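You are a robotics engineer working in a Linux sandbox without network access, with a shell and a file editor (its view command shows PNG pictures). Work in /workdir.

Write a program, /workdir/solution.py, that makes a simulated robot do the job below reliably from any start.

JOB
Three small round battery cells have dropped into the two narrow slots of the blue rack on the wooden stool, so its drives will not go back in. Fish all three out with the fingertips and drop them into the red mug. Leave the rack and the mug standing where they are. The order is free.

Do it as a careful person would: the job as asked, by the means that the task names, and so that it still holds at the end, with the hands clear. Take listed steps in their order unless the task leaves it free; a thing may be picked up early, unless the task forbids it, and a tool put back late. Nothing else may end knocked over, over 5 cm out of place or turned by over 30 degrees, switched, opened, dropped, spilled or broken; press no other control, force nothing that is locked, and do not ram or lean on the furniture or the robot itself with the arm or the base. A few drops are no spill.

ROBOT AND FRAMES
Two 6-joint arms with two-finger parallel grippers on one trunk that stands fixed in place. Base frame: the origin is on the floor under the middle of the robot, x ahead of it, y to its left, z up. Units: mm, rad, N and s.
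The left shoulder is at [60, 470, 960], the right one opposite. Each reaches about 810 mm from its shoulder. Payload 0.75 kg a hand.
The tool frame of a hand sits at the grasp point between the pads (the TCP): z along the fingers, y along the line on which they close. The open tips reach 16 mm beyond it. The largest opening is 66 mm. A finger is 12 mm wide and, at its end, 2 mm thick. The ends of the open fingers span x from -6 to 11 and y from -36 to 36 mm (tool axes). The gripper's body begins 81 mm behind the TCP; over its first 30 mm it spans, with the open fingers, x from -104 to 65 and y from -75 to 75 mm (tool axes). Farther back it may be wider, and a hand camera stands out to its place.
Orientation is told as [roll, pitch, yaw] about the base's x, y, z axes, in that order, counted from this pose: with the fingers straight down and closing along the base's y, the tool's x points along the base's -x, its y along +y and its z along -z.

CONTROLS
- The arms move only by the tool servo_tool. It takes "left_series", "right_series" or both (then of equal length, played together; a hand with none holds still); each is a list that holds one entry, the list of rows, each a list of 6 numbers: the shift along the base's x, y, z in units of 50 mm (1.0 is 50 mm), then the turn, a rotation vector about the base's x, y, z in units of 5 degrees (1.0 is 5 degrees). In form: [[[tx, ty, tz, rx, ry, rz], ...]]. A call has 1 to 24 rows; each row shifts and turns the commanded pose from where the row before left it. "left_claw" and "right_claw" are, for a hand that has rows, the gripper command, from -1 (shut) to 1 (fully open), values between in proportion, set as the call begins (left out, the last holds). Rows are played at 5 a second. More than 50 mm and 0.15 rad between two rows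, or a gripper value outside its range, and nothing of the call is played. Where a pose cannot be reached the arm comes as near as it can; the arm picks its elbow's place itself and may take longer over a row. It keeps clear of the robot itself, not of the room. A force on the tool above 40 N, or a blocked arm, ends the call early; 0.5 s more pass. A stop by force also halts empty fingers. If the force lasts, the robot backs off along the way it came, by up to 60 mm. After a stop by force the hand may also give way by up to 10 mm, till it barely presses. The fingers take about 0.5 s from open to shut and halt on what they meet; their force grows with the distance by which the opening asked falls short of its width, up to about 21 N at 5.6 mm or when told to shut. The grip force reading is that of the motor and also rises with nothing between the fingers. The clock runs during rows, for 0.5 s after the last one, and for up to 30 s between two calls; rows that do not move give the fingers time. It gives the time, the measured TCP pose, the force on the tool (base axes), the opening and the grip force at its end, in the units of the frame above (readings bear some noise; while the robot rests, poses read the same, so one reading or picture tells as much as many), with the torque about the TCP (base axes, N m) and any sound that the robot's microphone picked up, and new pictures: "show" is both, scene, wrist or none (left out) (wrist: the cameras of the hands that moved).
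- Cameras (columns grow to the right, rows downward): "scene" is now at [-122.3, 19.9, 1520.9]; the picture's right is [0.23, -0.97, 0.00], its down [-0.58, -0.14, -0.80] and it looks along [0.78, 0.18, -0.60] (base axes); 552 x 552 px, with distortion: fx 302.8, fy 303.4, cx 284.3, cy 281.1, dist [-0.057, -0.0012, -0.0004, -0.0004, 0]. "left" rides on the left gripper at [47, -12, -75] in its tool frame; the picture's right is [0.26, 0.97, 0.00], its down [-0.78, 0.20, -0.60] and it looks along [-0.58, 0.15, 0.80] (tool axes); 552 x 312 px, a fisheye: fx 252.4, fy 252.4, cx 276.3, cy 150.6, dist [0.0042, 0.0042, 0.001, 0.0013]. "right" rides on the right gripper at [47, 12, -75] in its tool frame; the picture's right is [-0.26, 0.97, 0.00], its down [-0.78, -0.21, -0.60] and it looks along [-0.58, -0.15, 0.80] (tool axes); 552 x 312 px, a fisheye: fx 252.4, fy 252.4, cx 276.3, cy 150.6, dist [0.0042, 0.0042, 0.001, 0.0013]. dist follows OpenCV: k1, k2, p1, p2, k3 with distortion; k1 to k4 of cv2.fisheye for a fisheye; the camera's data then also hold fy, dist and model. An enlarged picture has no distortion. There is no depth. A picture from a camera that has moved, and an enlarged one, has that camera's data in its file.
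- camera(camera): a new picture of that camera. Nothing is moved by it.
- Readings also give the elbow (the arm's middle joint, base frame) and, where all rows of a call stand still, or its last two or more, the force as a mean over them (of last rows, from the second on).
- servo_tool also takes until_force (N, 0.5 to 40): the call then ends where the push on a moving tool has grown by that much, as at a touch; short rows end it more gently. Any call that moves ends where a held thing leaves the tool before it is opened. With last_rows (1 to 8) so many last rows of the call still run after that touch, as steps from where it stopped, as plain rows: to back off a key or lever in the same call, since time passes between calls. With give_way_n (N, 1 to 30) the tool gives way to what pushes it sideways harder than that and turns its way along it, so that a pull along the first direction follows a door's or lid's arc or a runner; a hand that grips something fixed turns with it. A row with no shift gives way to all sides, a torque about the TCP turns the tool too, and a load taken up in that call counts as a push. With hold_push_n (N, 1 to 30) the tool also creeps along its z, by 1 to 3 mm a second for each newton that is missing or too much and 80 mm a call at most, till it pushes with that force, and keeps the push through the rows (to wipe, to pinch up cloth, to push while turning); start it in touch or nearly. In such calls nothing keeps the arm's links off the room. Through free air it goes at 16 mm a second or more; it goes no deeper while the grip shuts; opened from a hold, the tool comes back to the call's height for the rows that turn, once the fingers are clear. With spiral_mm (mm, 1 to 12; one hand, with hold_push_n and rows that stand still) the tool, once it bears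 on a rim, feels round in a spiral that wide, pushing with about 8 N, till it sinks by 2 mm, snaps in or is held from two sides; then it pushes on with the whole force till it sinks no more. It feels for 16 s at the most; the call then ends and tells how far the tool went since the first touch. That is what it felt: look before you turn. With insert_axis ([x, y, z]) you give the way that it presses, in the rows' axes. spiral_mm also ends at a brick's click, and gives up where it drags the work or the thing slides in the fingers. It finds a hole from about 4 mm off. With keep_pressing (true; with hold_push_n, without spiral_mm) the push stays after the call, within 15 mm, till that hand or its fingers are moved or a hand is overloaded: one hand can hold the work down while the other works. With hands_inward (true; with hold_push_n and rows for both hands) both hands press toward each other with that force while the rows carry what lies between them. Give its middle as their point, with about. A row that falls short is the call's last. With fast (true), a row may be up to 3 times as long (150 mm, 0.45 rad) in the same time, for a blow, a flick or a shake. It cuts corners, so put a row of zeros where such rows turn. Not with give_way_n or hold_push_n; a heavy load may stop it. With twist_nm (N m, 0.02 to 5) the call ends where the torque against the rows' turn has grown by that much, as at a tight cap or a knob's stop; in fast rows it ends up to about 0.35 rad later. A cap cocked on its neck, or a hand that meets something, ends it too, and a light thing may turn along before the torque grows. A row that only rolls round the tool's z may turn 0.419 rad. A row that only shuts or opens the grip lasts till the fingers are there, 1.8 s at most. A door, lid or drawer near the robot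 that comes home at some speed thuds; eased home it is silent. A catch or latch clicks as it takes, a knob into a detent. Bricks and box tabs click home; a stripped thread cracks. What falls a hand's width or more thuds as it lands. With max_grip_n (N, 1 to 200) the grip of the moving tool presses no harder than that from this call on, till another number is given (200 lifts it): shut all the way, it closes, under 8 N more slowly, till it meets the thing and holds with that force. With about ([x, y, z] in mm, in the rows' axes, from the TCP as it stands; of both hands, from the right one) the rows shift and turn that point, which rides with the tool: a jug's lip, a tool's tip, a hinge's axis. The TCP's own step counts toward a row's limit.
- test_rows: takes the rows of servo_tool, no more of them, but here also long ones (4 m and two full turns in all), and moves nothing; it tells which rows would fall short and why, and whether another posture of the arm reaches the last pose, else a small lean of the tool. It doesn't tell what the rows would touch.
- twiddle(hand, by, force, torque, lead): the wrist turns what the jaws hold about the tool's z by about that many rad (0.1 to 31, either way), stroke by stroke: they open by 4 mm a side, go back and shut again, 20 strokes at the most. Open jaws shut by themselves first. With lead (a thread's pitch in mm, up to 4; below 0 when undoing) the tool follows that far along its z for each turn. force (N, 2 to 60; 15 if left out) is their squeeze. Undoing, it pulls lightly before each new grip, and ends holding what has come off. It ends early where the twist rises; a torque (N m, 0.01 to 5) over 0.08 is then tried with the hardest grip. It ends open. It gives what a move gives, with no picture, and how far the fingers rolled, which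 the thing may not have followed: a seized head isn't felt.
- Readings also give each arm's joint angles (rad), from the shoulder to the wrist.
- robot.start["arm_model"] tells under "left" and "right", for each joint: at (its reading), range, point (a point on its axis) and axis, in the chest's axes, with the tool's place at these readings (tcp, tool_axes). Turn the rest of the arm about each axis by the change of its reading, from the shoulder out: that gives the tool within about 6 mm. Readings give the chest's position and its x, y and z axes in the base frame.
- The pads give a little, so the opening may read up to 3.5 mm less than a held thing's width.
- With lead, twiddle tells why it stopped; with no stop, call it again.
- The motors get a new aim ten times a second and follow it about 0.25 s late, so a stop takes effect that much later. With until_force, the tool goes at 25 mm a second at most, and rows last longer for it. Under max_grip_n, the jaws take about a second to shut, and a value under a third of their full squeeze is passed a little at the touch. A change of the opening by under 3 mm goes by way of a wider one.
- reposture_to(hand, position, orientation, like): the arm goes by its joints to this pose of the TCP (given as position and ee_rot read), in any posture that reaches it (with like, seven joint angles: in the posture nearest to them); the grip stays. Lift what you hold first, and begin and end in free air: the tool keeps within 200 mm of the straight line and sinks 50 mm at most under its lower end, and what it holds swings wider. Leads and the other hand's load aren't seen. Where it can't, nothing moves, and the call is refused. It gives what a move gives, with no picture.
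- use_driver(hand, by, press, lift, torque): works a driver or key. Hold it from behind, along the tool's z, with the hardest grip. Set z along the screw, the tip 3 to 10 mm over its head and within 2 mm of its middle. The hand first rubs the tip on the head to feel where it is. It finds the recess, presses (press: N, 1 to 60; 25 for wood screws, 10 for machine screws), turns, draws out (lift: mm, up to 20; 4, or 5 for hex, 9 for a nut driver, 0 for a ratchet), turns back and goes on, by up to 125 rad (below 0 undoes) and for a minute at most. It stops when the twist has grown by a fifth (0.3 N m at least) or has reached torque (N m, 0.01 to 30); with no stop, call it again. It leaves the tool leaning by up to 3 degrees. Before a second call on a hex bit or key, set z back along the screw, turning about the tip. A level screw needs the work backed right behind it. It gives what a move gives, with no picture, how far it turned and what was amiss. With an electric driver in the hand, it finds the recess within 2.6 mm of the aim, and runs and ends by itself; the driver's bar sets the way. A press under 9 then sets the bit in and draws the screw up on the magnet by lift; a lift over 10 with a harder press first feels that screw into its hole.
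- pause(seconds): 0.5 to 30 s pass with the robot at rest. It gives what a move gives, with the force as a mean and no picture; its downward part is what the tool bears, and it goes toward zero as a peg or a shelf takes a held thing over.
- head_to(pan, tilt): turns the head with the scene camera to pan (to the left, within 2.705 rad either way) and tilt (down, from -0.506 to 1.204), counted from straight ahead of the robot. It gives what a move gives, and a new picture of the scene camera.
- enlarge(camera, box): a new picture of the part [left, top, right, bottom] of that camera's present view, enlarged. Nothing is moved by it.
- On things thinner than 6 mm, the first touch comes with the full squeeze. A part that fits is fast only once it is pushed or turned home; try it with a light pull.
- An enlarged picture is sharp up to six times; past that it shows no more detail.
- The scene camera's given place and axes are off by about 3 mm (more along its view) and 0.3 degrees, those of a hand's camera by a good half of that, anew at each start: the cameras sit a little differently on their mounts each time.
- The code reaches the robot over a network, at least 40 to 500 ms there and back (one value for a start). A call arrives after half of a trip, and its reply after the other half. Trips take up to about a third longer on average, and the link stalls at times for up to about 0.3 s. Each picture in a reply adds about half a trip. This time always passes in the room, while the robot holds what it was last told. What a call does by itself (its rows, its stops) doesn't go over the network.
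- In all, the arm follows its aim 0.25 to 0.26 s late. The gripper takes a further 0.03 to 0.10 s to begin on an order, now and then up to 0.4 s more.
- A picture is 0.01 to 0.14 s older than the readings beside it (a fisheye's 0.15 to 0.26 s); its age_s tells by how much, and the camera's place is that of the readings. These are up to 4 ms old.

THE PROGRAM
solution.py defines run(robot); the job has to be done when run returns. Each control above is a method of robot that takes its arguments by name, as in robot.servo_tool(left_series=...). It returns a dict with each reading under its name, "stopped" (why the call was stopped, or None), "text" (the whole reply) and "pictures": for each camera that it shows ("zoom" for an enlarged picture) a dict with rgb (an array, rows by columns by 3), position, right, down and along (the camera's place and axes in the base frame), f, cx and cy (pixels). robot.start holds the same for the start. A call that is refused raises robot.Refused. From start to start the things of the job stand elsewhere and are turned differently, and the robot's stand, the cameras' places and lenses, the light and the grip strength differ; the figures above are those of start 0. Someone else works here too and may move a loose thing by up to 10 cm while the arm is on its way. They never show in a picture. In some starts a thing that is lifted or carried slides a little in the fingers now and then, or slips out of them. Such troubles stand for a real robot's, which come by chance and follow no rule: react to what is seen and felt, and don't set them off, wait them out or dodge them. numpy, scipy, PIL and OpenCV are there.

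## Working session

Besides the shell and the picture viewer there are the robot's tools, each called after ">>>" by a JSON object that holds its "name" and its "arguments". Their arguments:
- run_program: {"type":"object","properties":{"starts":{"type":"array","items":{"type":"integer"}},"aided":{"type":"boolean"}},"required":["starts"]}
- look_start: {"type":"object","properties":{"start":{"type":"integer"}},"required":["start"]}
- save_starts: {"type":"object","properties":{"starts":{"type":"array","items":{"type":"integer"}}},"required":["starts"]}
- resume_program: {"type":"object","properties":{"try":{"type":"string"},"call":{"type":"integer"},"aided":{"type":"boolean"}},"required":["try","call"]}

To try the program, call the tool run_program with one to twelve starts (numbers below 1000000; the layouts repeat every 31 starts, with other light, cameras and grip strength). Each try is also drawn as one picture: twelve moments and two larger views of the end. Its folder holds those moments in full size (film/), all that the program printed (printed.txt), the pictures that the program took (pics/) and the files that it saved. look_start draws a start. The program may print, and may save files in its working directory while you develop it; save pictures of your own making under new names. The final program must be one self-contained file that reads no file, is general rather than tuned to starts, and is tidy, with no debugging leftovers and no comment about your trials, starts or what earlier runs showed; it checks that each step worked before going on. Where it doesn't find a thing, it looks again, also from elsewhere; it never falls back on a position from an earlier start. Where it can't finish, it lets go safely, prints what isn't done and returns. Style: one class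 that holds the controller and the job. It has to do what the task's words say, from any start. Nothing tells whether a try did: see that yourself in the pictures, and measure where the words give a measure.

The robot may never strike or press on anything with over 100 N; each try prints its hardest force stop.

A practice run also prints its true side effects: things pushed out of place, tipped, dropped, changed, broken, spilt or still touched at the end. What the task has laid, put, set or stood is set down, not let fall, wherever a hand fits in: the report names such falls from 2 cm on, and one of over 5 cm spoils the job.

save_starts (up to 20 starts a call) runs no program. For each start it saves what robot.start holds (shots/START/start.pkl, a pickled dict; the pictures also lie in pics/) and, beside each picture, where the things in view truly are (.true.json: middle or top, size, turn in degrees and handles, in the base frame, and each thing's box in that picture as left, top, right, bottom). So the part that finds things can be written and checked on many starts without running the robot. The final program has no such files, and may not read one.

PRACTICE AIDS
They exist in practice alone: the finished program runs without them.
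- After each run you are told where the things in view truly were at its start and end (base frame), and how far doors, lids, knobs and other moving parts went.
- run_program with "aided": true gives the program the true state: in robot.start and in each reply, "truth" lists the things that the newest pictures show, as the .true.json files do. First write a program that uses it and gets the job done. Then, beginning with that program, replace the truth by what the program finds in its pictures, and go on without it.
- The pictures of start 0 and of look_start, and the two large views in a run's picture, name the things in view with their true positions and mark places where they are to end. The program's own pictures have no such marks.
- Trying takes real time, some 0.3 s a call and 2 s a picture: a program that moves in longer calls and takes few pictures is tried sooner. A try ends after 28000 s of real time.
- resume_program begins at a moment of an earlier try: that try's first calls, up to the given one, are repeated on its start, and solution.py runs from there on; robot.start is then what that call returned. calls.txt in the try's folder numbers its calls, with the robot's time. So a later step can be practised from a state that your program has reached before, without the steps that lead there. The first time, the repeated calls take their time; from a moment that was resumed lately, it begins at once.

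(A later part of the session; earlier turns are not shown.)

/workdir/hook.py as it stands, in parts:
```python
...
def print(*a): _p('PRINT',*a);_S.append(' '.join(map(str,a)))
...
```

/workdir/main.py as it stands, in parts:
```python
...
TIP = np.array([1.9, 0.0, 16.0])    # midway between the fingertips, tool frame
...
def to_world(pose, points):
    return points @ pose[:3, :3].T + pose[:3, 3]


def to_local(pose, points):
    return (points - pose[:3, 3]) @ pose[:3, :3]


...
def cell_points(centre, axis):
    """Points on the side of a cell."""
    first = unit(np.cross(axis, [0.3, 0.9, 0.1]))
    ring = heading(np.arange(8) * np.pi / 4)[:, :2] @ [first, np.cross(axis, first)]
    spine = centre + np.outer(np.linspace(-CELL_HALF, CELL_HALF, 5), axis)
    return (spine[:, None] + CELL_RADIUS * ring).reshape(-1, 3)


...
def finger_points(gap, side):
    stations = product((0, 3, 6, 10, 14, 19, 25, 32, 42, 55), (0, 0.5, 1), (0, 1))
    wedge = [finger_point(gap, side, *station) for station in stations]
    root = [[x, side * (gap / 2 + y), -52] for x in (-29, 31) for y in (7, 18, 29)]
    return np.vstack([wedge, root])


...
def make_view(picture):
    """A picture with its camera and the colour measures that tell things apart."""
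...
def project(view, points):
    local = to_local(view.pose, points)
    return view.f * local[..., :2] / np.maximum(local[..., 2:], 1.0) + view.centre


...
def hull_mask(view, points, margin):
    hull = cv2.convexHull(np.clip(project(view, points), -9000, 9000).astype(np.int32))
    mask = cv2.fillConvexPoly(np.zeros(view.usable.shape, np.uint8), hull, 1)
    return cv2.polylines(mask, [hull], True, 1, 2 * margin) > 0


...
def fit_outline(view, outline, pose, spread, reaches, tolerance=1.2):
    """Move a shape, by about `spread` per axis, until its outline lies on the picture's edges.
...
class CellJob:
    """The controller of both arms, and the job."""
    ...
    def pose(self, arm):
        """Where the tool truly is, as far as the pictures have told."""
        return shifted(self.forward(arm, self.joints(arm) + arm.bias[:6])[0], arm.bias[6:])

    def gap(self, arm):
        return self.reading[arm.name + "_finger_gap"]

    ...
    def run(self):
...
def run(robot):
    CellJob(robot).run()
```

```bash
cd /workdir && awk -F'#' '{split($2,a,"]"); if (a[1]>=22 && a[1]<=43) print}' runs/015_start39/log.txt | cut -c1-220; echo; awk -F'#' '{split($2,a,"]"); if (a[1]>=86 && a[1]<=163) print}' runs/015_start42/log.txt | grep -vE 'find_mug|survey' | cut -c1-200
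```

```text
[ 44.2 #22] move r tips [ -0.5 -46.5 198.5] lean 15 err [ -9.2  -1.7 -27.3] q [0.72, 0.48, 1.25, 0.03, 1.19, 0.0] F 21 gap 66.0 
[ 44.2 #23] locate_hand True share 0.82 n 119 tips [ -2.  -45.5 198.9] bias [  6.   0.   4. -17. -41. -16.] [-2.7  1.2  1.2] 
[ 44.2 #23] find_cells [ 8.9 30.  52. ] ax[-0.01, -1.0, 0.0] lv45 sup1272 sh1.00 | [30.8 30.8 30.5] ax[0.0, 0.0, 1.0] lv6 sup545 sh0.97 | [-34.   28.7  29.6] ax[-0.56, -0.26, 0.79] lv6 sup607 sh0.96 (1.2s)
[ 44.2 #23] plan_grasp right tips [ 9.1 27.9 49.7] lean 40 z [0.1, 0.64, -0.77] y [-0.99, 0.01, -0.11] gap 20 room 3.0 score 3.8 (2.1s)
[ 44.2 #23] plan_grasp right tips [29.5 31.8 46. ] lean 32 z [-0.43, 0.31, -0.85] y [-0.58, -0.81, 0.0] gap 20 room 2.7 score 4.4 (1.1s)
[ 44.2 #23] plan_grasp right none (0.8s)
[ 44.2 #23] plan_grasp left tips [12.1 29.8 48.2] lean 40 z [0.64, -0.05, -0.77] y [0.77, -0.01, 0.64] gap 34 room 3.9 score 2.2 (1.1s)
[ 44.2 #23] plan_grasp left none (0.7s)
[ 44.2 #23] plan_grasp left none (0.7s)
[ 56.8 #24] move r tips [43.2 22.8 75.5] lean 32 err [-1.8 -0.6  0.2] q [0.49, 0.95, 0.9, 0.59, 1.19, -1.44] F 18 gap 19.8 
[ 56.8 #25] locate_hand True share 0.82 n 63 tips [45.3 23.6 75.9] bias [  1.   2.  -6. -12. -33. -18.] [-2.7  1.2 -1.3] 
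[ 56.8 #25] refine_cell [24.  35.2 30.5] ax[0.0, 0.0, 1.0] lv6 sup441 sh0.95 
[ 59.3 #26] move r tips [30.9 32.  62.4] lean 32 err [-1.  -1.4  0.2] q [0.52, 0.99, 0.88, 0.59, 1.16, -1.41] F 28 gap 19.8 
[ 59.3 #27] locate_hand True share 0.76 n 42 tips [31.1 31.8 62.3] bias [  2.   2.  -6. -12. -31. -17.] [-1.8  0.7 -1.1] 
[ 59.3 #27] refine_cell [18.  40.2 30.5] ax[0.0, 0.0, 1.0] lv6 sup551 sh0.98 
[ 61.6 #28] move r tips [19.3 38.9 50.8] lean 32 err [0.3 0.3 0.4] q [0.54, 1.03, 0.83, 0.59, 1.16, -1.39] F 29 gap 19.8 
[ 61.6 #29] locate_hand True share 0.74 n 37 tips [19.3 38.7 50.9] bias [  2.   2.  -5. -12. -30. -16.] [-1.7  0.8 -0.5] 
[ 61.6 #29] refine_cell [17.2 40.2 30.5] ax[0.0, 0.0, 1.0] lv6 sup471 sh0.87 
[ 63.6 #30] move r tips [17.9 42.4 48.3] lean 32 err [-0.4 -2.2 -2.5] q [0.54, 1.05, 0.81, 0.59, 1.16, -1.38] F 27 gap 19.6 
[ 65.3 #31] grip 0 gap 0.0 force 15.7 
[ 65.3 #31] PRINT Trying again: the fingers did not close on the cell.
[ 68.4 #32] move r tips [ 63.4  10.1 155.5] lean 32 err [-0.9 -0.8  0.5] q [0.45, 0.83, 0.87, 0.56, 1.33, -1.37] F 24 gap 0.0 
[ 71.1 #33] move r tips [  -7.1 -266.4  318.1] lean 13 err [-0.3  1.2 -8.8] q [0.71, -0.29, 1.85, 0.02, 1.39, 0.0] F 14 gap 0.0 
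[ 71.1 #34] TRUTH cell [537. -89. 769.] yaw 124.0 tilt 0
[ 71.1 #34] find_mug [571.1  48.1 740.5] yaw 170 box-middle [552.4  51.4 740.5] rel [-31.1 143.5   0. ] 
[ 71.1 #34] survey rack [492.  -75.5 740.5] yaw -44.9 
[ 74.5 #35] move r tips [ -4.5 -50.  169.2] lean 12 err [0.3 2.  0.7] q [0.74, 0.52, 1.28, 0.01, 1.17, 0.02] F 20 gap 66.0 
[ 74.5 #36] locate_hand True share 0.77 n 118 tips [ -6.7 -50.5 169.5] bias [  6.  -1.  -1. -14. -34. -17.] [-2.1  0.5 -0.6] 
[ 74.5 #36] find_cells [-0.1 32.9 52. ] ax[0.0, 1.0, 0.0] lv45 sup1189 sh1.00 | [42.8 28.6 30.5] ax[0.0, 0.0, 1.0] lv6 sup693 sh0.98 | [-32.4  32.1  22.5] ax[-0.89, 0.2, 0.41] lv6 sup511 sh0.82 (1.3s)
[ 74.5 #36] plan_grasp right tips [-0.3 34.4 32.8] lean 16 z [-0.01, 0.28, -0.96] y [-1.0, 0.0, 0.01] gap 22 room 5.6 score 9.9 (1.1s)
[ 74.5 #36] plan_grasp right tips [43.3 29.3 48.6] lean 16 z [0.16, 0.22, -0.96] y [-0.8, 0.6, 0.0] gap 22 room 3.3 score 5.6 (1.1s)
[ 74.5 #36] plan_grasp right none (0.9s)
[ 74.5 #36] plan_grasp left tips [ 8.7 33.8 39.9] lean 36 z [0.58, 0.06, -0.81] y [0.81, -0.0, 0.59] gap 20 room 3.8 score 4.7 (1.2s)
[ 74.5 #36] plan_grasp left tips [46.5 27.3 48.4] lean 52 z [0.74, -0.26, -0.62] y [0.33, 0.94, 0.0] gap 20 room 2.2 score 3.0 (1.0s)
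[ 74.5 #36] plan_grasp left none (0.9s)
[ 85.2 #37] move r tips [ 0.5 20.6 78.7] lean 16 err [ 0.6 -0.3  1.4] q [0.72, 0.84, 1.03, 0.04, 1.04, -0.05] F 24 gap 22.2 
[ 85.2 #38] locate_hand True share 0.69 n 54 tips [ 1.8 20.5 78.4] bias [  7.  -0.  -3. -14. -38. -17.] [-2.2 -1.6 -1.3] 
[ 85.2 #38] refine_cell [ 0.2 32.9 52. ] ax[0.0, 1.0, 0.0] lv45 sup531 sh1.00 
[ 87.5 #39] move r tips [ 0.5 25.2 65.7] lean 16 err [-0.2 -0.2  0.2] q [0.72, 0.88, 1.0, 0.05, 1.03, -0.06] F 24 gap 22.2 
[ 87.5 #40] locate_hand True share 0.67 n 44 tips [ 0.5 25.  65.5] bias [  7.   0.  -4. -16. -38. -17.] [-2.7 -1.6 -1.6] 
[ 87.5 #40] refine_cell [ 0.  32.8 52. ] ax[0.0, 1.0, 0.0] lv45 sup515 sh0.99 
[ 89.9 #41] move r tips [ 0.7 30.9 44. ] lean 16 err [ 0.2 -0.8 -0.3] q [0.72, 0.94, 0.96, 0.05, 1.01, -0.06] F 25 gap 22.2 
[ 89.9 #42] locate_hand False share 0.63 n 31 tips [ 0.7 30.9 44. ] bias [  7.   0.  -4. -16. -38. -17.] [-2.7 -1.6 -1.6] 
[ 89.9 #42] PRINT Trying again: the rack is not where it was seen.
[ 93.5 #43] move r tips [  0.9   3.2 155.6] lean 16 err [-2.9  1.1 -0.7] q [0.72, 0.69, 1.05, 0.05, 1.17, -0.05] F 27 gap 22.2 

[162.1 #87] move l tips [-110.4   15.3  170.6] lean 11 err [ 1.3  1.5 -0.9] q [0.9, 0.73, 0.91, -0.0, 1.29, 0.0] F 28 gap 66.1 
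[162.1 #88] calibrate_camera True [ 46.7 -12.1 -74.5] share 0.57 
[162.1 #88] locate_hand True share 0.99 n 157 tips [-111.4   15.4  169. ] bias [-14.  -2.   8.  41. -15.  52.] [-1.4  2.1 -0.9] 
[162.1 #88] find_cells [-42.4  89.6   7. ] ax[-0.33, 0.95, 0.0] lv0 sup376 sh0.99 
[162.1 #88] plan_grasp left tips [-41.2  88.6   4.5] lean 32 z [0.41, -0.34, -0.85] y [0.9, 0.31, 0.31] gap 20 room 1.6 score 1.2 (0.7s)
[168.8 #89] move l tips [-56.5 102.3  31.2] lean 32 err [ 3.1 -1.3  0.9] q [0.64, 0.99, 0.99, 0.52, 0.86, -1.84] F 25 gap 19.9 
[168.8 #90] locate_hand True share 0.89 n 50 tips [-48.9 104.3  32.2] bias [  0.  -4. -24.  33.  21.  68.] [ 10.5   7.9 -10.5] 
[168.8 #90] refine_cell [-37.2  89.4   7. ] ax[-0.33, 0.95, 0.0] lv0 sup403 sh0.93 
[170.8 #91] move l tips [-42.6  96.9  23.1] lean 32 err [ 0.5  2.4 -1.9] q [0.66, 1.01, 0.98, 0.51, 0.82, -1.81] F 13 gap 19.9 
[173.1 #92] move l tips [-46.3  94.8  17.4] lean 32 err [ 1.7 -3.3  2.1] q [0.66, 1.02, 0.99, 0.51, 0.82, -1.8] F 17 gap 19.9 
[175.3 #93] move l tips [-42.7  93.8  20.6] lean 32 err [-1.1  0.6  1.2] q [0.66, 1.02, 0.97, 0.5, 0.83, -1.79] F 24 gap 19.9 
[175.3 #94] locate_hand True share 0.88 n 49 tips [-41.4  99.6  22.3] bias [  1.  -6. -30.  25.  36.  61.] [ 16.5  10.6 -10.6] 
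[175.3 #94] refine_cell [-34.5  94.7   7. ] ax[-0.33, 0.95, 0.0] lv0 sup440 sh0.93 
[177.6 #95] move l tips [-33.9  98.1  11.7] lean 32 err [ 0.8  3.1 -1.3] q [0.67, 1.06, 0.94, 0.51, 0.8, -1.78] F 4 gap 19.9 
[180.0 #96] move l tips [-36.5  95.1   9. ] lean 32 err [-0.2 -1.   0.9] q [0.67, 1.06, 0.94, 0.51, 0.81, -1.77] F 24 gap 19.9 
[180.0 #97] locate_hand True share 0.71 n 44 tips [-30.8 102.3   9.2] bias [ -6. -11. -28.  21.  34.  58.] [ 21.9   8.7 -12.6] 
[180.0 #97] refine_cell [-26.   97.3   7. ] ax[-0.33, 0.95, 0.0] lv0 sup409 sh0.90 
[182.0 #98] move l tips [-23.5  98.2   8.3] lean 32 err [-0.2  2.9 -3.4] q [0.68, 1.09, 0.89, 0.5, 0.82, -1.76] F 28 gap 19.9 
[184.5 #99] move l tips [-22.4  95.1   8.3] lean 32 err [-3.1  3.  -1.8] q [0.68, 1.1, 0.87, 0.5, 0.83, -1.74] F 27 gap 19.9 
[186.7 #100] move l tips [-24.4  94.6   8.2] lean 32 err [-3.2  1.  -2.4] q [0.68, 1.09, 0.89, 0.5, 0.82, -1.75] F 17 gap 19.9 
[188.3 #101] grip 0 gap 12.9 force 21.0 
[190.6 #102] move l tips [-24.1  95.8  50.5] lean 32 err [ 4.4 -3.   5.6] q [0.68, 1.02, 0.88, 0.47, 0.9, -1.7] F 9 gap 12.9 
[190.6 #102] SLIP at [-43.2  79.2  81.9]
[190.6 #103] !! servo_tool slip []
[194.1 #103] PRINT Trying again: slip.
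[196.9 #104] move l tips [-48.6 124.3 185.4] lean 34 err [-12.7  16.9 -22.4] q [0.63, 0.74, 0.97, 0.45, 1.04, -1.69] F 28 gap 0.0 
[201.8 #105] move l tips [-368.5  108.2  349.6] lean 14 err [-10.9   2.4 -35.2] q [0.83, -0.29, 1.75, -0.09, 1.45, 0.04] F 14 gap 0.0 
[201.8 #106] TRUTH cell [525.  14. 746.] yaw -24.0 tilt 90
[205.0 #107] move r tips [ -3.  -49.1 172.8] lean 12 err [-1.4  0.3 -2.5] q [0.72, 0.5, 1.3, 0.05, 1.13, 0.04] F 22 gap 65.8 
[205.0 #108] locate_hand True share 0.93 n 141 tips [ -3.  -49.2 172.5] bias [ 15.   5.  -5. -48.   3. -39.] [-0.5  1.8 -3. ] 
[205.0 #108] find_cells [-38.2  91.5   7. ] ax[-0.4, 0.92, 0.0] lv0 sup400 sh1.00 
[205.0 #108] plan_grasp right none (0.6s)
[205.0 #108] plan_grasp left tips [-37.1  90.1   4.6] lean 36 z [0.37, -0.46, -0.81] y [0.9, 0.39, 0.19] gap 20 room 2.6 score 3.0 (0.8s)
[209.0 #109] move r tips [ -3.2 -48.4 172.9] lean 12 err [-0.9  0.3 -0.2] q [0.72, 0.51, 1.3, 0.05, 1.13, 0.04] F 14 gap 65.8 
[211.4 #110] move r tips [  -7.8 -265.2  324. ] lean 13 err [  0.6   0.2 -11.3] q [0.7, -0.3, 1.84, 0.05, 1.37, 0.03] F 16 gap 65.8 
[215.0 #112] move l tips [-104.2   21.9  198.2] lean 12 err [ -9.1   5.4 -26.9] q [0.95, 0.72, 0.85, -0.07, 1.36, -0.04] F 29 gap 65.8 
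[215.0 #113] locate_hand True share 1.00 n 162 tips [-113.5    2.2  194.3] bias [ 12. -18. -29.  32.  39.  72.] [ 11.9   7.7 -20.2] 
[215.0 #113] find_cells [-38.2  91.5   7. ] ax[-0.4, 0.92, 0.0] lv0 sup400 sh1.00 
[215.0 #113] plan_grasp left tips [-37.1  90.1   4.6] lean 36 z [0.37, -0.46, -0.81] y [0.9, 0.39, 0.2] gap 20 room 2.5 score 2.3 (0.7s)
[221.3 #114] move l tips [-50.9 106.   31.6] lean 36 err [ 0.8 -0.9  0.6] q [0.59, 1.03, 0.93, 0.62, 0.96, -1.79] F 26 gap 19.9 
[221.3 #115] locate_hand True share 0.88 n 52 tips [-46.5 115.3  32.3] bias [ 17. -10. -47.  23.  52.  75.] [ 23.3  13.9 -19.6] 
[221.3 #115] refine_cell [-28.1  92.5   7. ] ax[-0.4, 0.92, 0.0] lv0 sup316 sh0.82 
[223.7 #116] move l tips [-34.4 100.6  19.6] lean 36 err [1.  0.  0.7] q [0.62, 1.1, 0.85, 0.62, 0.95, -1.74] F 27 gap 19.9 
[223.7 #117] locate_hand True share 0.73 n 44 tips [-44.2 106.3  20.1] bias [ 17.  -2. -56.  19.  63.  70.] [ 21.2  23.8 -16.5] 
[223.7 #117] refine_cell [-35.6  96.2   7. ] ax[-0.4, 0.92, 0.0] lv0 sup319 sh0.79 
[225.9 #118] move l tips [-32.4 101.8  16.9] lean 36 err [-1.7  6.9 -5.8] q [0.63, 1.13, 0.8, 0.61, 0.93, -1.72] F 29 gap 19.9 
[228.0 #119] move l tips [-31.8  98.6  17.2] lean 36 err [-4.6  6.3 -4.3] q [0.63, 1.13, 0.8, 0.62, 0.93, -1.72] F 10 gap 19.9 
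[230.0 #120] move l tips [-34.3  96.9  16.8] lean 36 err [-5.1  3.3 -4.2] q [0.63, 1.13, 0.8, 0.62, 0.93, -1.71] F 15 gap 19.9 
[232.0 #121] move l tips [-32.3  97.8  16.4] lean 37 err [-4.7  5.4 -3.5] q [0.63, 1.13, 0.81, 0.62, 0.92, -1.72] F 18 gap 19.9 
[232.0 #121] PRINT Trying again: the left hand does not come to rest at its goal.
[235.9 #122] move l tips [-91.4 158.9 150.1] lean 36 err [ 2.7 -6.5  3.8] q [0.51, 0.74, 1.11, 0.61, 1.07, -1.76] F 26 gap 19.9 
[240.5 #123] move l tips [-377.9  102.9  314.7] lean 13 err [ 5.6 -2.3 -2.9] q [0.81, -0.3, 1.88, -0.02, 1.33, 0.05] F 7 gap 19.9 
[240.5 #124] TRUTH cell [626.   5. 753.] yaw -76.0 tilt 90 | mug [633.   7. 786.] yaw -50.0 tilt 0 | cell [626.  28. 753.] yaw -57.0 tilt 90
[243.5 #125] move r tips [ -2.8 -48.  170.8] lean 12 err [-2.   0.2 -0.4] q [0.72, 0.51, 1.3, 0.04, 1.13, 0.04] F 23 gap 65.8 
[243.5 #126] locate_hand True share 0.93 n 141 tips [ -2.8 -48.2 171. ] bias [ 15.   4.  -5. -46.   3. -40.] [-0.4  1.4 -3. ] 
[243.5 #126] find_cells [-35.8  91.3   7. ] ax[-0.38, 0.92, 0.0] lv0 sup394 sh0.99 
[243.5 #126] plan_grasp right none (0.6s)
[243.5 #126] plan_grasp left tips [-34.7  90.2   4.5] lean 32 z [0.36, -0.39, -0.85] y [0.9, 0.38, 0.21] gap 20 room 2.6 score 1.9 (0.8s)
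[247.4 #127] move r tips [ -2.9 -47.5 171.8] lean 12 err [-0.9  0.2 -0.6] q [0.72, 0.51, 1.29, 0.04, 1.13, 0.04] F 18 gap 65.8 
[249.9 #128] move r tips [  -7.5 -261.6  324.7] lean 13 err [ -3.1   0.1 -11.3] q [0.7, -0.29, 1.83, 0.05, 1.37, 0.03] F 16 gap 65.8 
[253.3 #130] move l tips [-112.5   14.5  161. ] lean 11 err [ 5.  -4.6  8.1] q [0.94, 0.76, 0.91, -0.0, 1.27, -0.05] F 27 gap 65.5 
[253.3 #131] locate_hand True share 1.00 n 162 tips [-108.7   -2.9  158.3] bias [ 27.  22. -90.  28.  59.  90.] [ 14.3  19.6 -16.8] 
[253.3 #131] find_cells [-35.7  91.3   7. ] ax[-0.38, 0.92, 0.0] lv0 sup394 sh0.99 
[253.3 #131] plan_grasp left tips [-34.7  90.2   4.5] lean 32 z [0.36, -0.39, -0.85] y [0.9, 0.37, 0.22] gap 20 room 2.5 score 1.9 (0.7s)
[259.6 #132] move l tips [-52.1 103.3  23.4] lean 31 err [ 6.  -6.7  6.9] q [0.62, 1.02, 0.95, 0.51, 0.92, -1.7] F 25 gap 19.9 
[259.6 #133] locate_hand True share 0.85 n 53 tips [-46.2 111.3  25.7] bias [ 30.  20. -96.  19.  69.  89.] [ 25.1  21.6 -16.7] 
[259.6 #133] refine_cell [-25.4  92.1   7. ] ax[-0.38, 0.92, 0.0] lv0 sup345 sh0.85 
[262.1 #134] move l tips [-34.1  97.9  13.1] lean 31 err [ 4.  -4.3  5.7] q [0.65, 1.09, 0.85, 0.5, 0.92, -1.65] F 29 gap 19.9 
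[264.7 #135] move l tips [-33.2  97.4  14.7] lean 31 err [ 2.6 -3.3  4.8] q [0.65, 1.09, 0.85, 0.5, 0.92, -1.65] F 7 gap 19.9 
[267.4 #136] move l tips [-31.7  97.7  19. ] lean 32 err [ 0.4 -0.9  1.6] q [0.65, 1.09, 0.84, 0.5, 0.93, -1.65] F 8 gap 19.9 
[267.4 #137] TRUTH cell [526.  11. 746.] yaw -24.0 tilt 90
[267.4 #137] locate_hand True share 0.80 n 45 tips [-31.1 101.4  19.6] bias [ 31.  19. -96.  16.  79.  81.] [ 29.9  23.1 -16.1] 
[267.4 #137] refine_cell [-24.2  94.8   7. ] ax[-0.38, 0.92, 0.0] lv0 sup371 sh0.84 
[269.7 #138] move l tips [-26.6  96.3  10. ] lean 32 err [ 0.4 -1.  -0.6] q [0.66, 1.12, 0.82, 0.51, 0.91, -1.64] F 29 gap 19.9 
[269.7 #139] locate_hand True share 0.73 n 44 tips [-31.5  97.    9.6] bias [ 33.  21. -98.  17.  81.  76.] [ 28.1  27.8 -16.1] 
[269.7 #139] refine_cell [-29.4  95.8   7. ] ax[-0.38, 0.92, 0.0] lv0 sup355 sh0.84 
[271.6 #140] move l tips [-26.1  95.3   9.8] lean 32 err [-2.6  3.3 -4. ] q [0.66, 1.13, 0.79, 0.51, 0.9, -1.63] F 31 gap 19.9 
[273.6 #141] move l tips [-26.6  92.2   9.4] lean 32 err [-4.8  1.7 -2.6] q [0.67, 1.13, 0.79, 0.5, 0.9, -1.63] F 28 gap 19.9 
[275.7 #142] move l tips [-24.3  94.5   9. ] lean 32 err [-3.3  4.5 -2.3] q [0.66, 1.15, 0.77, 0.5, 0.91, -1.62] F 29 gap 19.9 
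[277.9 #143] move l tips [-27.3  96.1   5.5] lean 32 err [ 0.5  1.6 -1.1] q [0.66, 1.14, 0.79, 0.5, 0.9, -1.62] F 27 gap 19.9 
[279.5 #144] grip 0 gap 12.6 force 21.3 
[279.5 #145] !! servo_tool stopped in row 7 (left hand): the held thing left the tool; the commanded pose is now the measured one []
[282.2 #145] PRINT Trying again: stopped in row 7 (left hand): the held thing left the tool; the commanded pose is now the measured one.
[285.3 #146] move l tips [-63.8 139.2 168.1] lean 33 err [-5.7  7.6 -9.7] q [0.57, 0.76, 0.98, 0.49, 1.09, -1.61] F 30 gap 0.0 
[289.7 #147] move l tips [-371.   106.4  333.3] lean 14 err [ -5.1   0.8 -19.7] q [0.84, -0.3, 1.84, -0.06, 1.36, 0.07] F 12 gap 0.0 
[289.7 #148] TRUTH cell [631.   0. 753.] yaw -76.0 tilt 90 | mug [639.   2. 786.] yaw -50.0 tilt 0 | cell [630.  24. 753.] yaw -57.0 tilt 90 | cell [568.  -3. 746.] yaw -17.0 tilt 90
[292.9 #149] move r tips [  0.2 -44.7 171.7] lean 11 err [-5.6 -2.6 -0.6] q [0.72, 0.53, 1.26, 0.05, 1.16, 0.03] F 23 gap 65.8 
[292.9 #150] locate_hand True share 0.94 n 141 tips [  0.3 -44.7 171.6] bias [ 15.   5.  -5. -46.   2. -40.] [-0.3  1.2 -3.2] 
[292.9 #150] find_cells [  3.7 110.7   7. ] ax[0.49, -0.87, 0.0] lv0 sup634 sh1.00 
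[292.9 #150] plan_grasp right none (0.6s)
[292.9 #150] plan_grasp left tips [  5.3 110.8   4.5] lean 32 z [0.53, 0.03, -0.85] y [0.76, 0.42, 0.49] gap 20 room 0.6 score -1.8 (0.7s)
[296.9 #151] move r tips [  0.1 -44.6 171.4] lean 11 err [-0.1  0.3  0.1] q [0.72, 0.53, 1.25, 0.05, 1.16, 0.03] F 22 gap 65.8 
[299.3 #152] move r tips [  -8.7 -258.   317.6] lean 13 err [-5.   1.6 -3.7] q [0.7, -0.27, 1.83, 0.05, 1.36, 0.03] F 17 gap 65.8 
[302.9 #154] move l tips [-106.6   23.2  180.2] lean 12 err [-3.   3.8 -9.8] q [0.93, 0.75, 0.87, -0.04, 1.32, -0.07] F 29 gap 65.8 
[302.9 #155] locate_hand True share 1.00 n 162 tips [-107.4    7.6  177.4] bias [  40.   30. -119.   25.   83.   98.] [ 19.8  23.9 -20.8] 
[302.9 #155] find_cells [  3.7 110.7   7. ] ax[0.49, -0.87, 0.0] lv0 sup634 sh1.00 
[302.9 #155] plan_grasp left tips [  5.3 110.9   4.5] lean 32 z [0.53, 0.04, -0.85] y [0.76, 0.42, 0.49] gap 20 room 0.6 score -2.0 (0.6s)
[308.7 #156] move l tips [-12.3 106.5  35.3] lean 32 err [-3.2  0.1 -1.6] q [0.78, 0.97, 1.01, -0.12, 0.62, -1.14] F 26 gap 19.9 
[308.7 #157] locate_hand True share 0.97 n 60 tips [-20.3 113.1  38.1] bias [  34.   33. -111.   25.   84.   90.] [ 17.7  29.3 -12.9] 
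[308.7 #157] refine_cell [  7.  110.1   7. ] ax[0.49, -0.87, 0.0] lv0 sup598 sh0.96 
[311.1 #158] move l tips [ -1.2 109.5  21. ] lean 32 err [-0.1  0.4 -0.3] q [0.78, 1.1, 0.82, -0.12, 0.67, -1.13] F 31 gap 19.9 
[311.1 #159] locate_hand True share 0.89 n 56 tips [  1.4 109.9  20.8] bias [  37.   31. -107.   27.   83.   86.] [ 21.9  28.7 -12.6] 
[311.1 #159] refine_cell [  7.4 109.9   7. ] ax[0.49, -0.87, 0.0] lv0 sup550 sh0.91 
[313.2 #160] move l tips [  6.5 109.4  10.6] lean 32 err [-0.9  0.9 -0.2] q [0.78, 1.15, 0.75, -0.12, 0.68, -1.12] F 31 gap 19.9 
[315.4 #161] move l tips [  6.1 108.9   8.2] lean 32 err [-0.7 -0.8  1.6] q [0.78, 1.15, 0.75, -0.12, 0.68, -1.13] F 29 gap 19.9 
[317.7 #162] move l tips [  5.7 108.4   9.5] lean 32 err [-1.2 -0.7  0.2] q [0.78, 1.15, 0.76, -0.11, 0.68, -1.13] F 29 gap 19.9 
[319.9 #163] move l tips [  6.7 108.5  13. ] lean 32 err [-2.2  1.8 -2.2] q [0.78, 1.14, 0.77, -0.11, 0.67, -1.13] F 15 gap 19.9 
[319.9 #163] PRINT Trying again: the left hand does not come to rest at its goal.
```

```bash
cd /workdir && awk -F'#' '{split($2,a,"]"); if (a[1]>=102 && a[1]<=121) print}' runs/015_start36/log.txt | cut -c1-220; ls runs/015_start36/pics | tail -12
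```

```text
[163.9 #102] move r tips [28.5 41.4 32.9] lean 31 err [ 2.8 -0.8 -0.4] q [0.58, 1.05, 0.85, 0.21, 0.72, -0.27] F 29 gap 21.6 
[165.3 #103] grip 0 gap 12.6 force 33.1 
[167.4 #104] move r tips [27.9 41.7 88. ] lean 31 err [ 1.7 -0.8  1.4] q [0.58, 0.97, 0.81, 0.19, 0.84, -0.24] F 8 gap 12.6 
[169.1 #105] move r tips [ 26.1  42.3 151.3] lean 31 err [0.5 1.  0.5] q [0.59, 0.92, 0.7, 0.17, 1.0, -0.21] F 9 gap 12.6 
[169.1 #106] TRUTH cell [600. -71. 888.] yaw -44.0 tilt 2
[169.1 #106] find_mug [584.8  83.5 741.3] yaw -50 box-middle [597.   69.  741.3] rel [-95.3 134.6   0. ] 
[169.1 #107] locate_hand False share 0.96 n 22 tips [ 25.9  39.8 151.3] bias [  5.   3.  -4. -45.  -8. -34.] [-8.6  1.9  0.4] 
[169.1 #107] plan_release right tips-mug [-0.3 -0.3 98.6] cell-mug [ 0.   0.  89.3] lean 58 risk 0.0 
[172.3 #108] move r tips [-95.  133.2 150.4] lean 58 err [ 2.3 -0.4  0.4] q [0.8, 1.04, 0.7, 0.05, 0.4, 0.02] F 29 gap 12.3 
[173.9 #109] move r tips [-97.  132.6  94.3] lean 57 err [4.5 1.6 1. ] q [0.8, 1.12, 0.72, 0.05, 0.31, 0.02] F 11 gap 12.3 
[173.9 #110] TRUTH cell [578.  80. 824.] yaw -33.0 tilt 26
[173.9 #110] wrist mug fit [ 1.4 -0.7  0. ] share 0.35 n 12
[173.9 #110] PRINT Trying again: the mug is not where it was seen.
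[177.0 #111] move r tips [-96.4  78.  161.4] lean 57 err [-1.6 -0.  -0.6] q [0.8, 0.77, 1.18, 0.09, 0.2, -0.01] F 25 gap 12.3 
[180.0 #112] move r tips [ -59.8 -310.3  319.7] lean 14 err [ -1.2   0.7 -11.3] q [0.69, -0.28, 1.83, 0.05, 1.36, 0.01] F 13 gap 12.3 
[180.0 #113] TRUTH cell [ 293. -264. 1059.] yaw -35.0 tilt 16
[180.0 #113] find_mug [584.7  83.5 741.3] yaw -50 box-middle [597.   69.  741.3] rel [-95.4 134.6   0. ] 
[180.0 #113] survey rack [558.8 -79.4 741.3] yaw -44.4 
[183.2 #114] move r tips [ -6.3 -49.5 170.8] lean 12 err [-0.3 -0.8 -0.8] q [0.65, 0.74, 0.88, 0.04, 1.32, 0.03] F 26 gap 12.3 
[183.2 #115] TRUTH cell [ 513. -114.  910.] yaw -38.0 tilt 18
[183.2 #115] locate_hand True share 0.76 n 92 tips [ -7.9 -49.3 170.7] bias [  9.   1.  -3. -50. -10. -33.] [-9.   1.7 -0.7] 
[183.2 #115] plan_release right tips-mug [-0.3 -0.3 98.6] cell-mug [ 0.   0.  89.3] lean 58 risk 0.0 
[186.6 #116] move r tips [-95.5 133.5 151.9] lean 58 err [ 0.9  0.1 -0.2] q [0.79, 1.04, 0.7, 0.04, 0.4, 0.04] F 28 gap 12.3 
[188.5 #117] move r tips [-96.1 135.5 103.3] lean 59 err [-4.7  0.7 -1.4] q [0.8, 1.12, 0.71, 0.04, 0.3, 0.04] F 6 gap 12.3 
[188.5 #118] TRUTH cell [583.  80. 831.] yaw -31.0 tilt 28
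[188.5 #118] wrist mug fit [-1.1  1.   3.6] share 0.78 n 25
[190.2 #119] grip 22.0 gap 22.4 force 0.0 
[192.7 #120] move r tips [-94.2  86.  161.7] lean 58 err [-1.8 -1.2 -0.4] q [0.79, 0.8, 1.14, 0.02, 0.19, 0.06] F 24 gap 22.4 
[195.8 #121] move r tips [ -59.4 -309.7  319.1] lean 13 err [ -1.6   0.3 -10.5] q [0.69, -0.27, 1.82, 0.05, 1.37, 0.01] F 13 gap 22.4 
138_zoom.json
138_zoom.png
142_zoom.json
142_zoom.png
144_zoom.json
144_zoom.png
147_zoom.json
147_zoom.png
152_zoom.json
152_zoom.png
154_zoom.json
154_zoom.png
```

```bash
cd /workdir && cat t3.py; cat mont.py; cat t1.py
```

```text
import pickle,sys,glob,copy
exec(open('main.py').read())
np.set_printoptions(precision=1,suppress=True)
out=[]
for d in sys.argv[2:]:
    L=pickle.load(open(d+'/log.pkl','rb'));it=iter(L[1:]);last=[None]
    class R:
        start=L[0][2];Refused=KeyError
        def __getattr__(s,n):
            def f(**k):
                m,_,o=next(it);assert m==n,(m,n);last[0]=o;return o
            return f
    j=CellJob(R());hz=j.hand_zoom
    def h(arm):
        v=hz(arm)
        if j.holding(arm):
            out.append(dict(run=d,pic=last[0]['pictures']['zoom'],cam=v.pose,tool=j.pose(arm),gap=j.gap(arm),mug=j.mug,rack=j.rack,held=arm.held,truth=last[0]['truth'],where=sys._getframe(1).f_code.co_name))
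        return v
    j.hand_zoom=h
    try: j.run()
    except (AssertionError,StopIteration) as e: print(d,e)
pickle.dump(out,open(sys.argv[1],'wb'))
import sys
from PIL import Image, ImageDraw
def mont(files,out,cols=3,size=552):
    ims=[Image.open(f).convert('RGB') for f in files]
    ims=[i.resize((size,int(i.height*size/i.width)),Image.LANCZOS) for i in ims]
    rows=[ims[i:i+cols] for i in range(0,len(ims),cols)]
    H=[max(i.height for i in r) for r in rows]
    M=Image.new('RGB',(size*min(cols,len(ims)),sum(H)));y=0;k=0
    for r,h in zip(rows,H):
        for j,i in enumerate(r):
            ImageDraw.Draw(i).text((3,3),files[k].replace('runs/','').replace('pics/',''),fill=(255,255,0));k+=1
            M.paste(i,(j*size,y))
        y+=h
    M.save(out)
if __name__=='__main__':
    mont(sys.argv[3:],'/tmp/a.png',int(sys.argv[1]),int(sys.argv[2]))
import pickle,sys
exec(open('main.py').read()+open('hook.py').read())
ims=[]
for s in (3,11,19,30):
    L=pickle.load(open(f'runs/007_start{s}/log.pkl','rb'))
    Z={t:o for t,o in L[::-1]}
    class R:
        start=L[0][1]
        def enlarge(s,camera,box): return R.nxt
    j=CellJob(R());_J[0]=j
    r=np.array([x for x in R.start['truth'] if x['name']=='disk rack'][0]['centre'])
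    R.nxt=Z['rack'];t=_tm.time();print(j.fit_rack_near(r+[20,0,-30]),j.rack[:3,3],r,_tm.time()-t,[(x['centre'],x['yaw']) for x in R.start['truth'] if x['name']=='mug'])
    R.nxt=Z['stool'];j.find_rack=lambda:0;v=j.survey()
    j.reading=Z['view'];R.nxt=Z['w'];a=j.arms[0];w=j.hand_zoom(a);j.calibrate_camera(a,w);j.mask_fingers(a,w);j.locate_hand(a,w)
    j.mark_foreign(v);j.mark_foreign(w)
    ims.append(np.vstack([cv2.resize((x.foreign*127+127).astype('u1'),(400,400)) for x in(v,w)]))
    j.mark_foreign(w,False)
    j.cells=j.find_cells([v,w])
    for c in j.cells:
        for a in j.arms:
            g=j.plan_grasp(a,c)
cv2.imwrite('/tmp/a.png',np.hstack(ims))
_b.print('\n'.join(_O))
```

```bash
cd /workdir && cp main.py main_v6.py && cat > t7.py <<'E'
# dump every wrist view with the beliefs at that moment: t7.py MAIN OUT runs...
import pickle,sys,glob,copy
exec(open(sys.argv[1]).read())
out=[]
for d in sys.argv[3:]:
    L=pickle.load(open(d+'/log.pkl','rb'));it=iter(enumerate(L));next(it);last=[None,0]
    class R:
        start=L[0][2];Refused=KeyError
        def __getattr__(s,n):
            def f(**k):
                i,(m,_,o)=next(it);assert m==n,(i,m,n);last[:]=o,i;return o
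            return f
    j=CellJob(R());hz=j.hand_zoom
    def h(arm):
        v=hz(arm);fr=sys._getframe(1)
        out.append(dict(run=d,i=last[1],pic=last[0]['pictures']['zoom'],cam=v.pose.copy(),tool=j.pose(arm),gap=j.gap(arm),mug=j.mug,rack=j.rack,seat=j.seat,arm=copy.deepcopy(arm),cells=copy.deepcopy(j.cells),cell=copy.deepcopy(fr.f_locals.get('cell')),reading={k:x for k,x in j.reading.items() if k!='pictures'},truth=last[0].get('truth'),where=fr.f_code.co_name))
        return v
    j.hand_zoom=h
    try: j.run()
    except (AssertionError,StopIteration) as e: print(d,e)
pickle.dump(out,open(sys.argv[2],'wb'))
E
nproc; free -g | head -2; mkdir -p /tmp/d; (for d in runs/015_*; do echo "main_v6.py /tmp/d/$(basename $d).pkl $d"; done; for d in runs/014_*; do echo "main_v5.py /tmp/d/$(basename $d).pkl $d"; done; for d in runs/013_*; do echo "main_v4.py /tmp/d/$(basename $d).pkl $d"; done) | OMP_NUM_THREADS=1 timeout 560 xargs -P 4 -L 1 python3 t7.py | grep -v Trying; ls /tmp/d | wc -l
```

```text
2
               total        used        free      shared  buff/cache   available
Mem:               3           0           3           0           0           3
Not done: only 2 of 3 cells are known to be in the mug.
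Not done: only 1 of 3 cells are known to be in the mug.
Not done: only 2 of 3 cells are known to be in the mug.
Not done: only 2 of 3 cells are known to be in the mug.
24
```

```bash
cd /workdir && ls -la /tmp/d | head -30; cmp main.py main_v6.py && echo same
cat > t8.py <<'E'
# show wrist views with the rack (or mug) outline: t8.py run:call ...
import pickle,sys
exec(open('main.py').read())
ims=[]
for a in sys.argv[1:]:
    r,i=a.split(':');e=[x for x in pickle.load(open(f'/tmp/d/{r}.pkl','rb')) if x['i']==int(i)][0]
    v=make_view(e['pic']);v.pose=e['cam']
    for side in(-1,1): v.usable[hull_mask(v,to_world(e['tool'],finger_points(e['gap'],side)),3)]=0
    if e['where']=='deliver':
        v.usable[hull_mask(v,to_world(e['tool'],e['arm'].held),5)]=0
        ol,p0=mug_outline,e['mug'];seen,sh,n=fit_outline(v,ol,p0,[10,10,3,0,0,0],(40,25,14,8,5),2.5)
    else: ol,p0=rack_outline,e['rack'];seen,sh,n=fit_outline(v,ol,p0,[15]*3+[.05]*3,(12,8,5,4))
    im=e['pic']['rgb'].copy();im[v.usable==0]//=2
    for p,c in((p0,(255,255,0)),(seen,(0,255,0))):
        P=np.array([o[0] for o in ol(to_local(p,v.pose[:3,3]))])
        for q in project(v,to_world(p,P)):
            if np.abs(q).max()<5000: cv2.circle(im,tuple(int(round(t)) for t in q),2,c,-1)
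    cv2.putText(im,f'{a} {sh:.2f} {n}',(5,20),0,.7,(255,255,255),2)
    ims.append(cv2.resize(im,(640,640)))
while len(ims)%2: ims.append(0*ims[0])
cv2.imwrite('/tmp/a.png',np.vstack([np.hstack(ims[k:k+2]) for k in range(0,len(ims),2)])[...,::-1]);print(e['pic']['rgb'].shape)
E
python3 t8.py 015_start39:42 015_start42:90 015_start36:110 015_start42:94
```

```text
total 482104
drwxr-xr-x 2 agent agent     4096 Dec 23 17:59 .
drwxrwxrwt 5 root  root      4096 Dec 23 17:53 ..
-rw-r--r-- 1 agent agent 17527897 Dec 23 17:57 013_start11.pkl
-rw-r--r-- 1 agent agent 17527895 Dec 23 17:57 013_start13.pkl
-rw-r--r-- 1 agent agent 17527842 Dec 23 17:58 013_start21.pkl
-rw-r--r-- 1 agent agent 17527859 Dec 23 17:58 013_start22.pkl
-rw-r--r-- 1 agent agent 17527803 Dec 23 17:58 013_start24.pkl
-rw-r--r-- 1 agent agent 17527855 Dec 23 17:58 013_start25.pkl
-rw-r--r-- 1 agent agent 17527821 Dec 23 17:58 013_start26.pkl
-rw-r--r-- 1 agent agent 17527836 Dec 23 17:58 013_start27.pkl
-rw-r--r-- 1 agent agent 17527802 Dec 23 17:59 013_start28.pkl
-rw-r--r-- 1 agent agent 17527817 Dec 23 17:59 013_start29.pkl
-rw-r--r-- 1 agent agent 17527291 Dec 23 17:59 013_start31.pkl
-rw-r--r-- 1 agent agent 19363583 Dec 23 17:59 013_start32.pkl
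-rw-r--r-- 1 agent agent 17530910 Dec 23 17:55 014_start33.pkl
-rw-r--r-- 1 agent agent 17530851 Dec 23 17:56 014_start34.pkl
-rw-r--r-- 1 agent agent 17530895 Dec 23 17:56 014_start35.pkl
-rw-r--r-- 1 agent agent 17530859 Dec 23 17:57 014_start37.pkl
-rw-r--r-- 1 agent agent 17530792 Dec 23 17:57 014_start40.pkl
-rw-r--r-- 1 agent agent 20290877 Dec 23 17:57 014_start54.pkl
-rw-r--r-- 1 agent agent 30455190 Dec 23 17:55 015_start36.pkl
-rw-r--r-- 1 agent agent 28609849 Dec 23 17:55 015_start38.pkl
-rw-r--r-- 1 agent agent 26768911 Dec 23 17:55 015_start39.pkl
-rw-r--r-- 1 agent agent 23993821 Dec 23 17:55 015_start41.pkl
-rw-r--r-- 1 agent agent 42447902 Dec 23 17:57 015_start42.pkl
-rw-r--r-- 1 agent agent 21218970 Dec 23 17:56 015_start54.pkl
same
(552, 552, 3)
```

View /tmp/a.png

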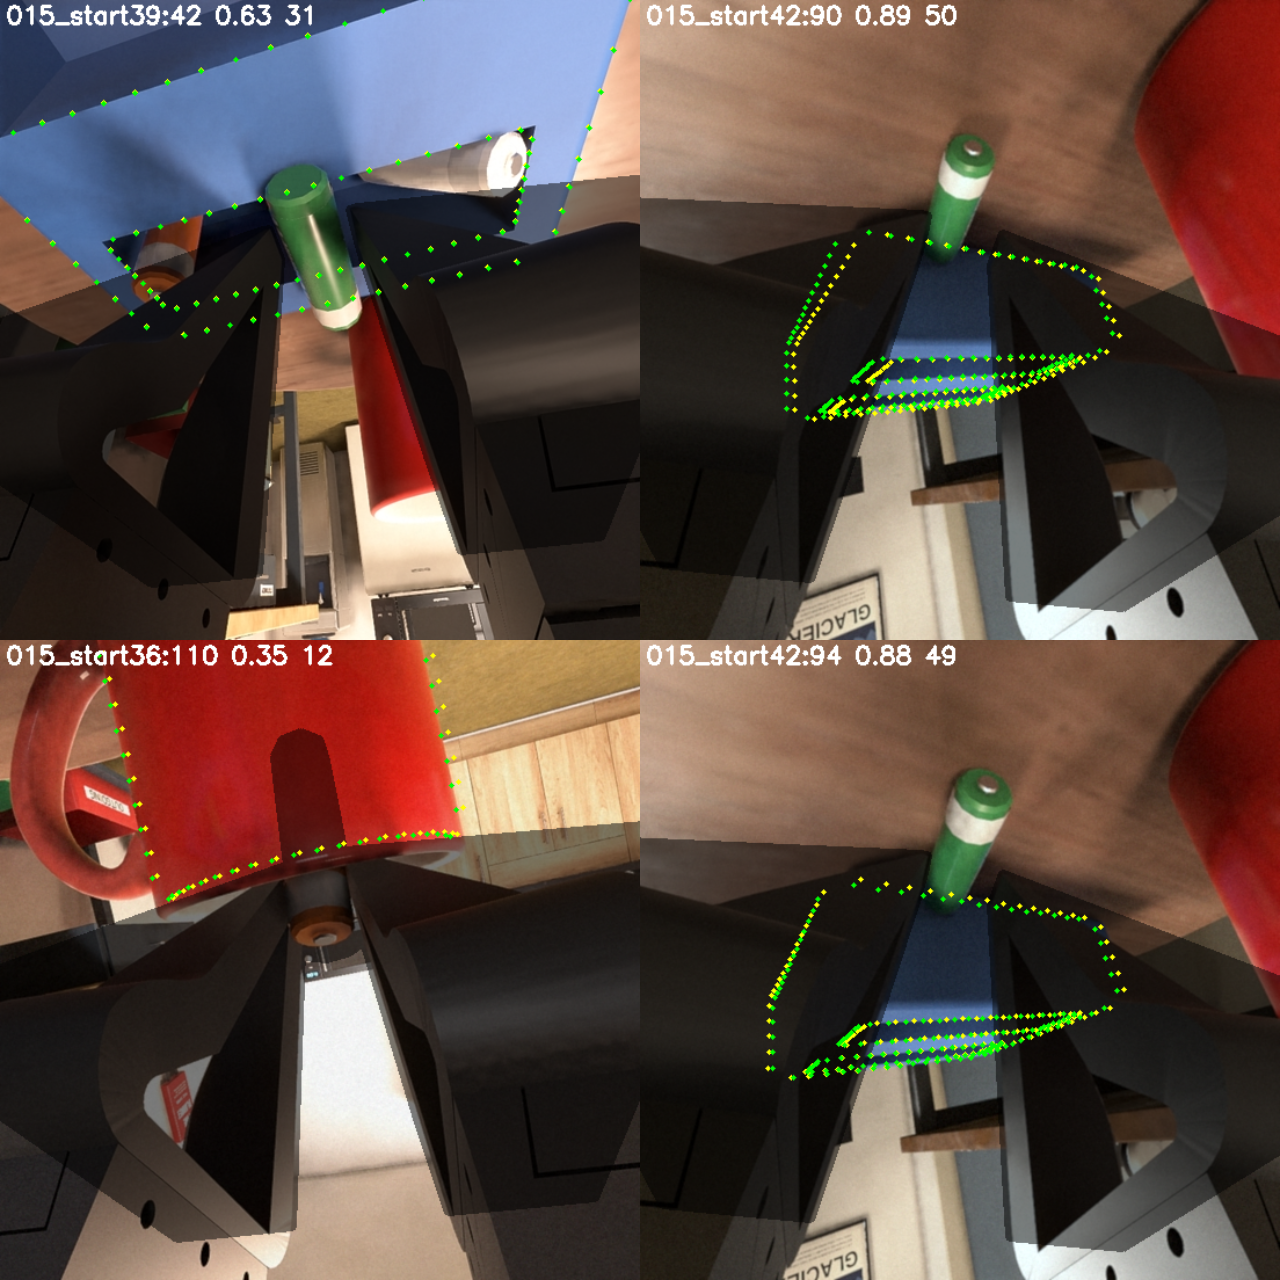

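```bash
cd /workdir && cat > t9.py <<'E'
# compare masks: statistics of rack and mug fits in all dumped wrist views
import pickle,sys,glob
exec(open('main_v6.py').read())
np.set_printoptions(precision=2,suppress=True,linewidth=200)
def masks(v,e,mode):
    v.usable[:]=1
    for side in(-1,1):
        P=finger_points(e['gap'],side)
        for part in ([P] if mode==0 else [P[P[:,2]>-45],P[P[:,2]<-5]]):
            v.usable[hull_mask(v,to_world(e['tool'],part),3 if mode==0 else 5)]=0
    if e['where']=='deliver' or (mode and e['where']=='lift'): v.usable[hull_mask(v,to_world(e['tool'],e['arm'].held),5)]=0
    if mode and e['where'] in('pinch','lift'):
        for c in e['cells']: v.usable[hull_mask(v,cell_points(c.centre,c.axis),3)]=0
S={};ims=[]
for f in sorted(glob.glob('/tmp/d/*.pkl')):
    for e in pickle.load(open(f,'rb')):
        v=make_view(e['pic']);v.pose=e['cam'];row=[]
        for mode in(0,1):
            masks(v,e,mode)
            if e['where']=='deliver': p0=e['mug'];s,sh,n=fit_outline(v,mug_outline,p0,[10,10,3+3*mode,0,0,0],(40,25,14,8,5),2.5)
            else: p0=e['rack'];s,sh,n=fit_outline(v,rack_outline,p0,[15]*3+[.05]*3,(12,8,5,4))
            t=to_world(e['tool'],TIP)
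            row+=[sh,n,*(to_local(s,t)-to_local(p0,t))]
        S.setdefault(e['where'],[]).append((row,f[7:-4]+':%d'%e['i']))
        if f[7:-4]+':%d'%e['i'] in('015_start39:42','015_start36:110','015_start42:90','015_start42:88'):
            im=e['pic']['rgb'].copy();c,_=cv2.findContours((v.usable==0).astype('u1'),cv2.RETR_LIST,1);cv2.drawContours(im,c,-1,(0,255,0),1);ims.append(im)
for k,L in S.items():
    A=np.array([r for r,_ in L]);print(k,len(L),'share pct',np.percentile(A[:,0],[0,5,25,50]),np.percentile(A[:,5],[0,5,25,50]),'n',np.percentile(A[:,1],[0,5,50]),np.percentile(A[:,6],[0,5,50]))
    if k!='look_over_rack':
        for r,n in sorted(L,key=lambda x:x[0][5])[:8]: print('   ',n,np.array(r))
cv2.imwrite('/tmp/a.png',np.vstack([np.hstack(ims[:2]),np.hstack(ims[2:4])])[...,::-1])
E
python3 t9.py
```

```text
look_over_rack 129 share pct [0.06 0.34 0.85 0.89] [0.06 0.34 0.85 0.89] n [ 10.  54. 135.] [ 10.  53. 135.]
pinch 268 share pct [0.63 0.72 0.83 0.87] [0.71 0.88 0.95 0.98] n [27.   35.35 53.  ] [29. 35. 55.]
    015_start42:179 [ 0.69 52.    0.91  0.1  -0.2   0.71 51.    0.5  -0.02 -0.17]
    015_start42:97 [ 0.71 44.    5.83  7.31  0.13  0.71 42.   11.41  9.41  0.49]
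    015_start42:139 [ 0.73 44.   -5.04  0.68 -0.45  0.74 43.   -4.55  2.9  -0.1 ]
    015_start42:117 [  0.73  44.   -10.11   5.8    0.68   0.75  43.   -10.51   5.61   0.64]
    015_start39:64 [ 0.65 32.   -0.08  0.04  0.13  0.81 30.    0.03  0.03  0.13]
    015_start39:40 [ 0.67 44.   -0.07 -0.27 -0.27  0.83 44.   -0.09 -0.29 -0.27]
    015_start39:42 [ 0.63 31.    0.02 -0.08 -0.29  0.83 30.    0.29 -0.08 -0.24]
    015_start42:137 [ 0.8  45.    0.54  3.75  0.61  0.84 46.    1.24  2.23  0.21]
lift 69 share pct [0.65 0.82 0.88 0.94] [0.9  0.94 0.97 0.98] n [22.  34.4 62. ] [22. 32. 57.]
    015_start39:70 [ 0.81 62.   -1.1   1.07  0.26  0.9  55.   -1.37  1.33  0.21]
    015_start41:34 [ 0.88 63.    0.24 -1.28  0.97  0.93 57.    0.26 -1.29  0.96]
    013_start24:61 [ 0.96 48.   -0.96  2.7  -0.2   0.94 46.   -0.93  2.63 -0.16]
    013_start22:19 [ 0.9  72.    0.16  0.27  0.58  0.94 64.    0.18  0.21  0.56]
    014_start37:20 [ 0.87 52.   -1.01  1.46 -0.04  0.94 48.   -0.66  1.11  0.21]
    013_start31:61 [ 1.   37.   -0.72  1.06 -0.45  0.95 36.   -0.66  0.9  -0.47]
    014_start54:67 [ 0.82 56.    0.47  0.59  0.87  0.95 55.    0.52  0.68  0.91]
    015_start54:34 [ 0.87 41.   -0.45  0.71  2.59  0.95 38.   -0.34  0.7   2.49]
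deliver 69 share pct [0.18 0.63 0.76 0.82] [0.28 0.69 0.76 0.82] n [ 2. 13. 28.] [ 5.  18.4 28. ]
    014_start54:70 [  0.18   2.    -4.51   4.43  -0.61   0.28   5.    -7.13   6.24 -12.49]
    013_start31:23 [ 0.87 13.    2.45  0.08  0.    0.61 14.    2.29  0.33 -0.69]
    015_start36:110 [ 0.35 12.   -1.45 -0.61 -0.    0.66 21.   -1.4  -0.61 -2.78]
    013_start26:23 [ 0.61 19.   -0.13 -1.01 -2.26  0.68 21.   -0.18 -0.96 -2.32]
    013_start21:23 [ 0.72 23.   -0.59  1.34 -3.12  0.7  23.   -0.54  1.42 -3.15]
    015_start54:78 [ 0.66 27.    3.23 -3.16 -3.05  0.7  28.    3.22 -3.14 -3.08]
    014_start37:44 [ 0.79 27.   -1.64  0.58 -2.99  0.71 24.   -1.62  0.55 -2.98]
    015_start36:38 [ 0.71 24.    1.67 -0.26 -2.57  0.71 24.    1.67 -0.26 -2.58]
```

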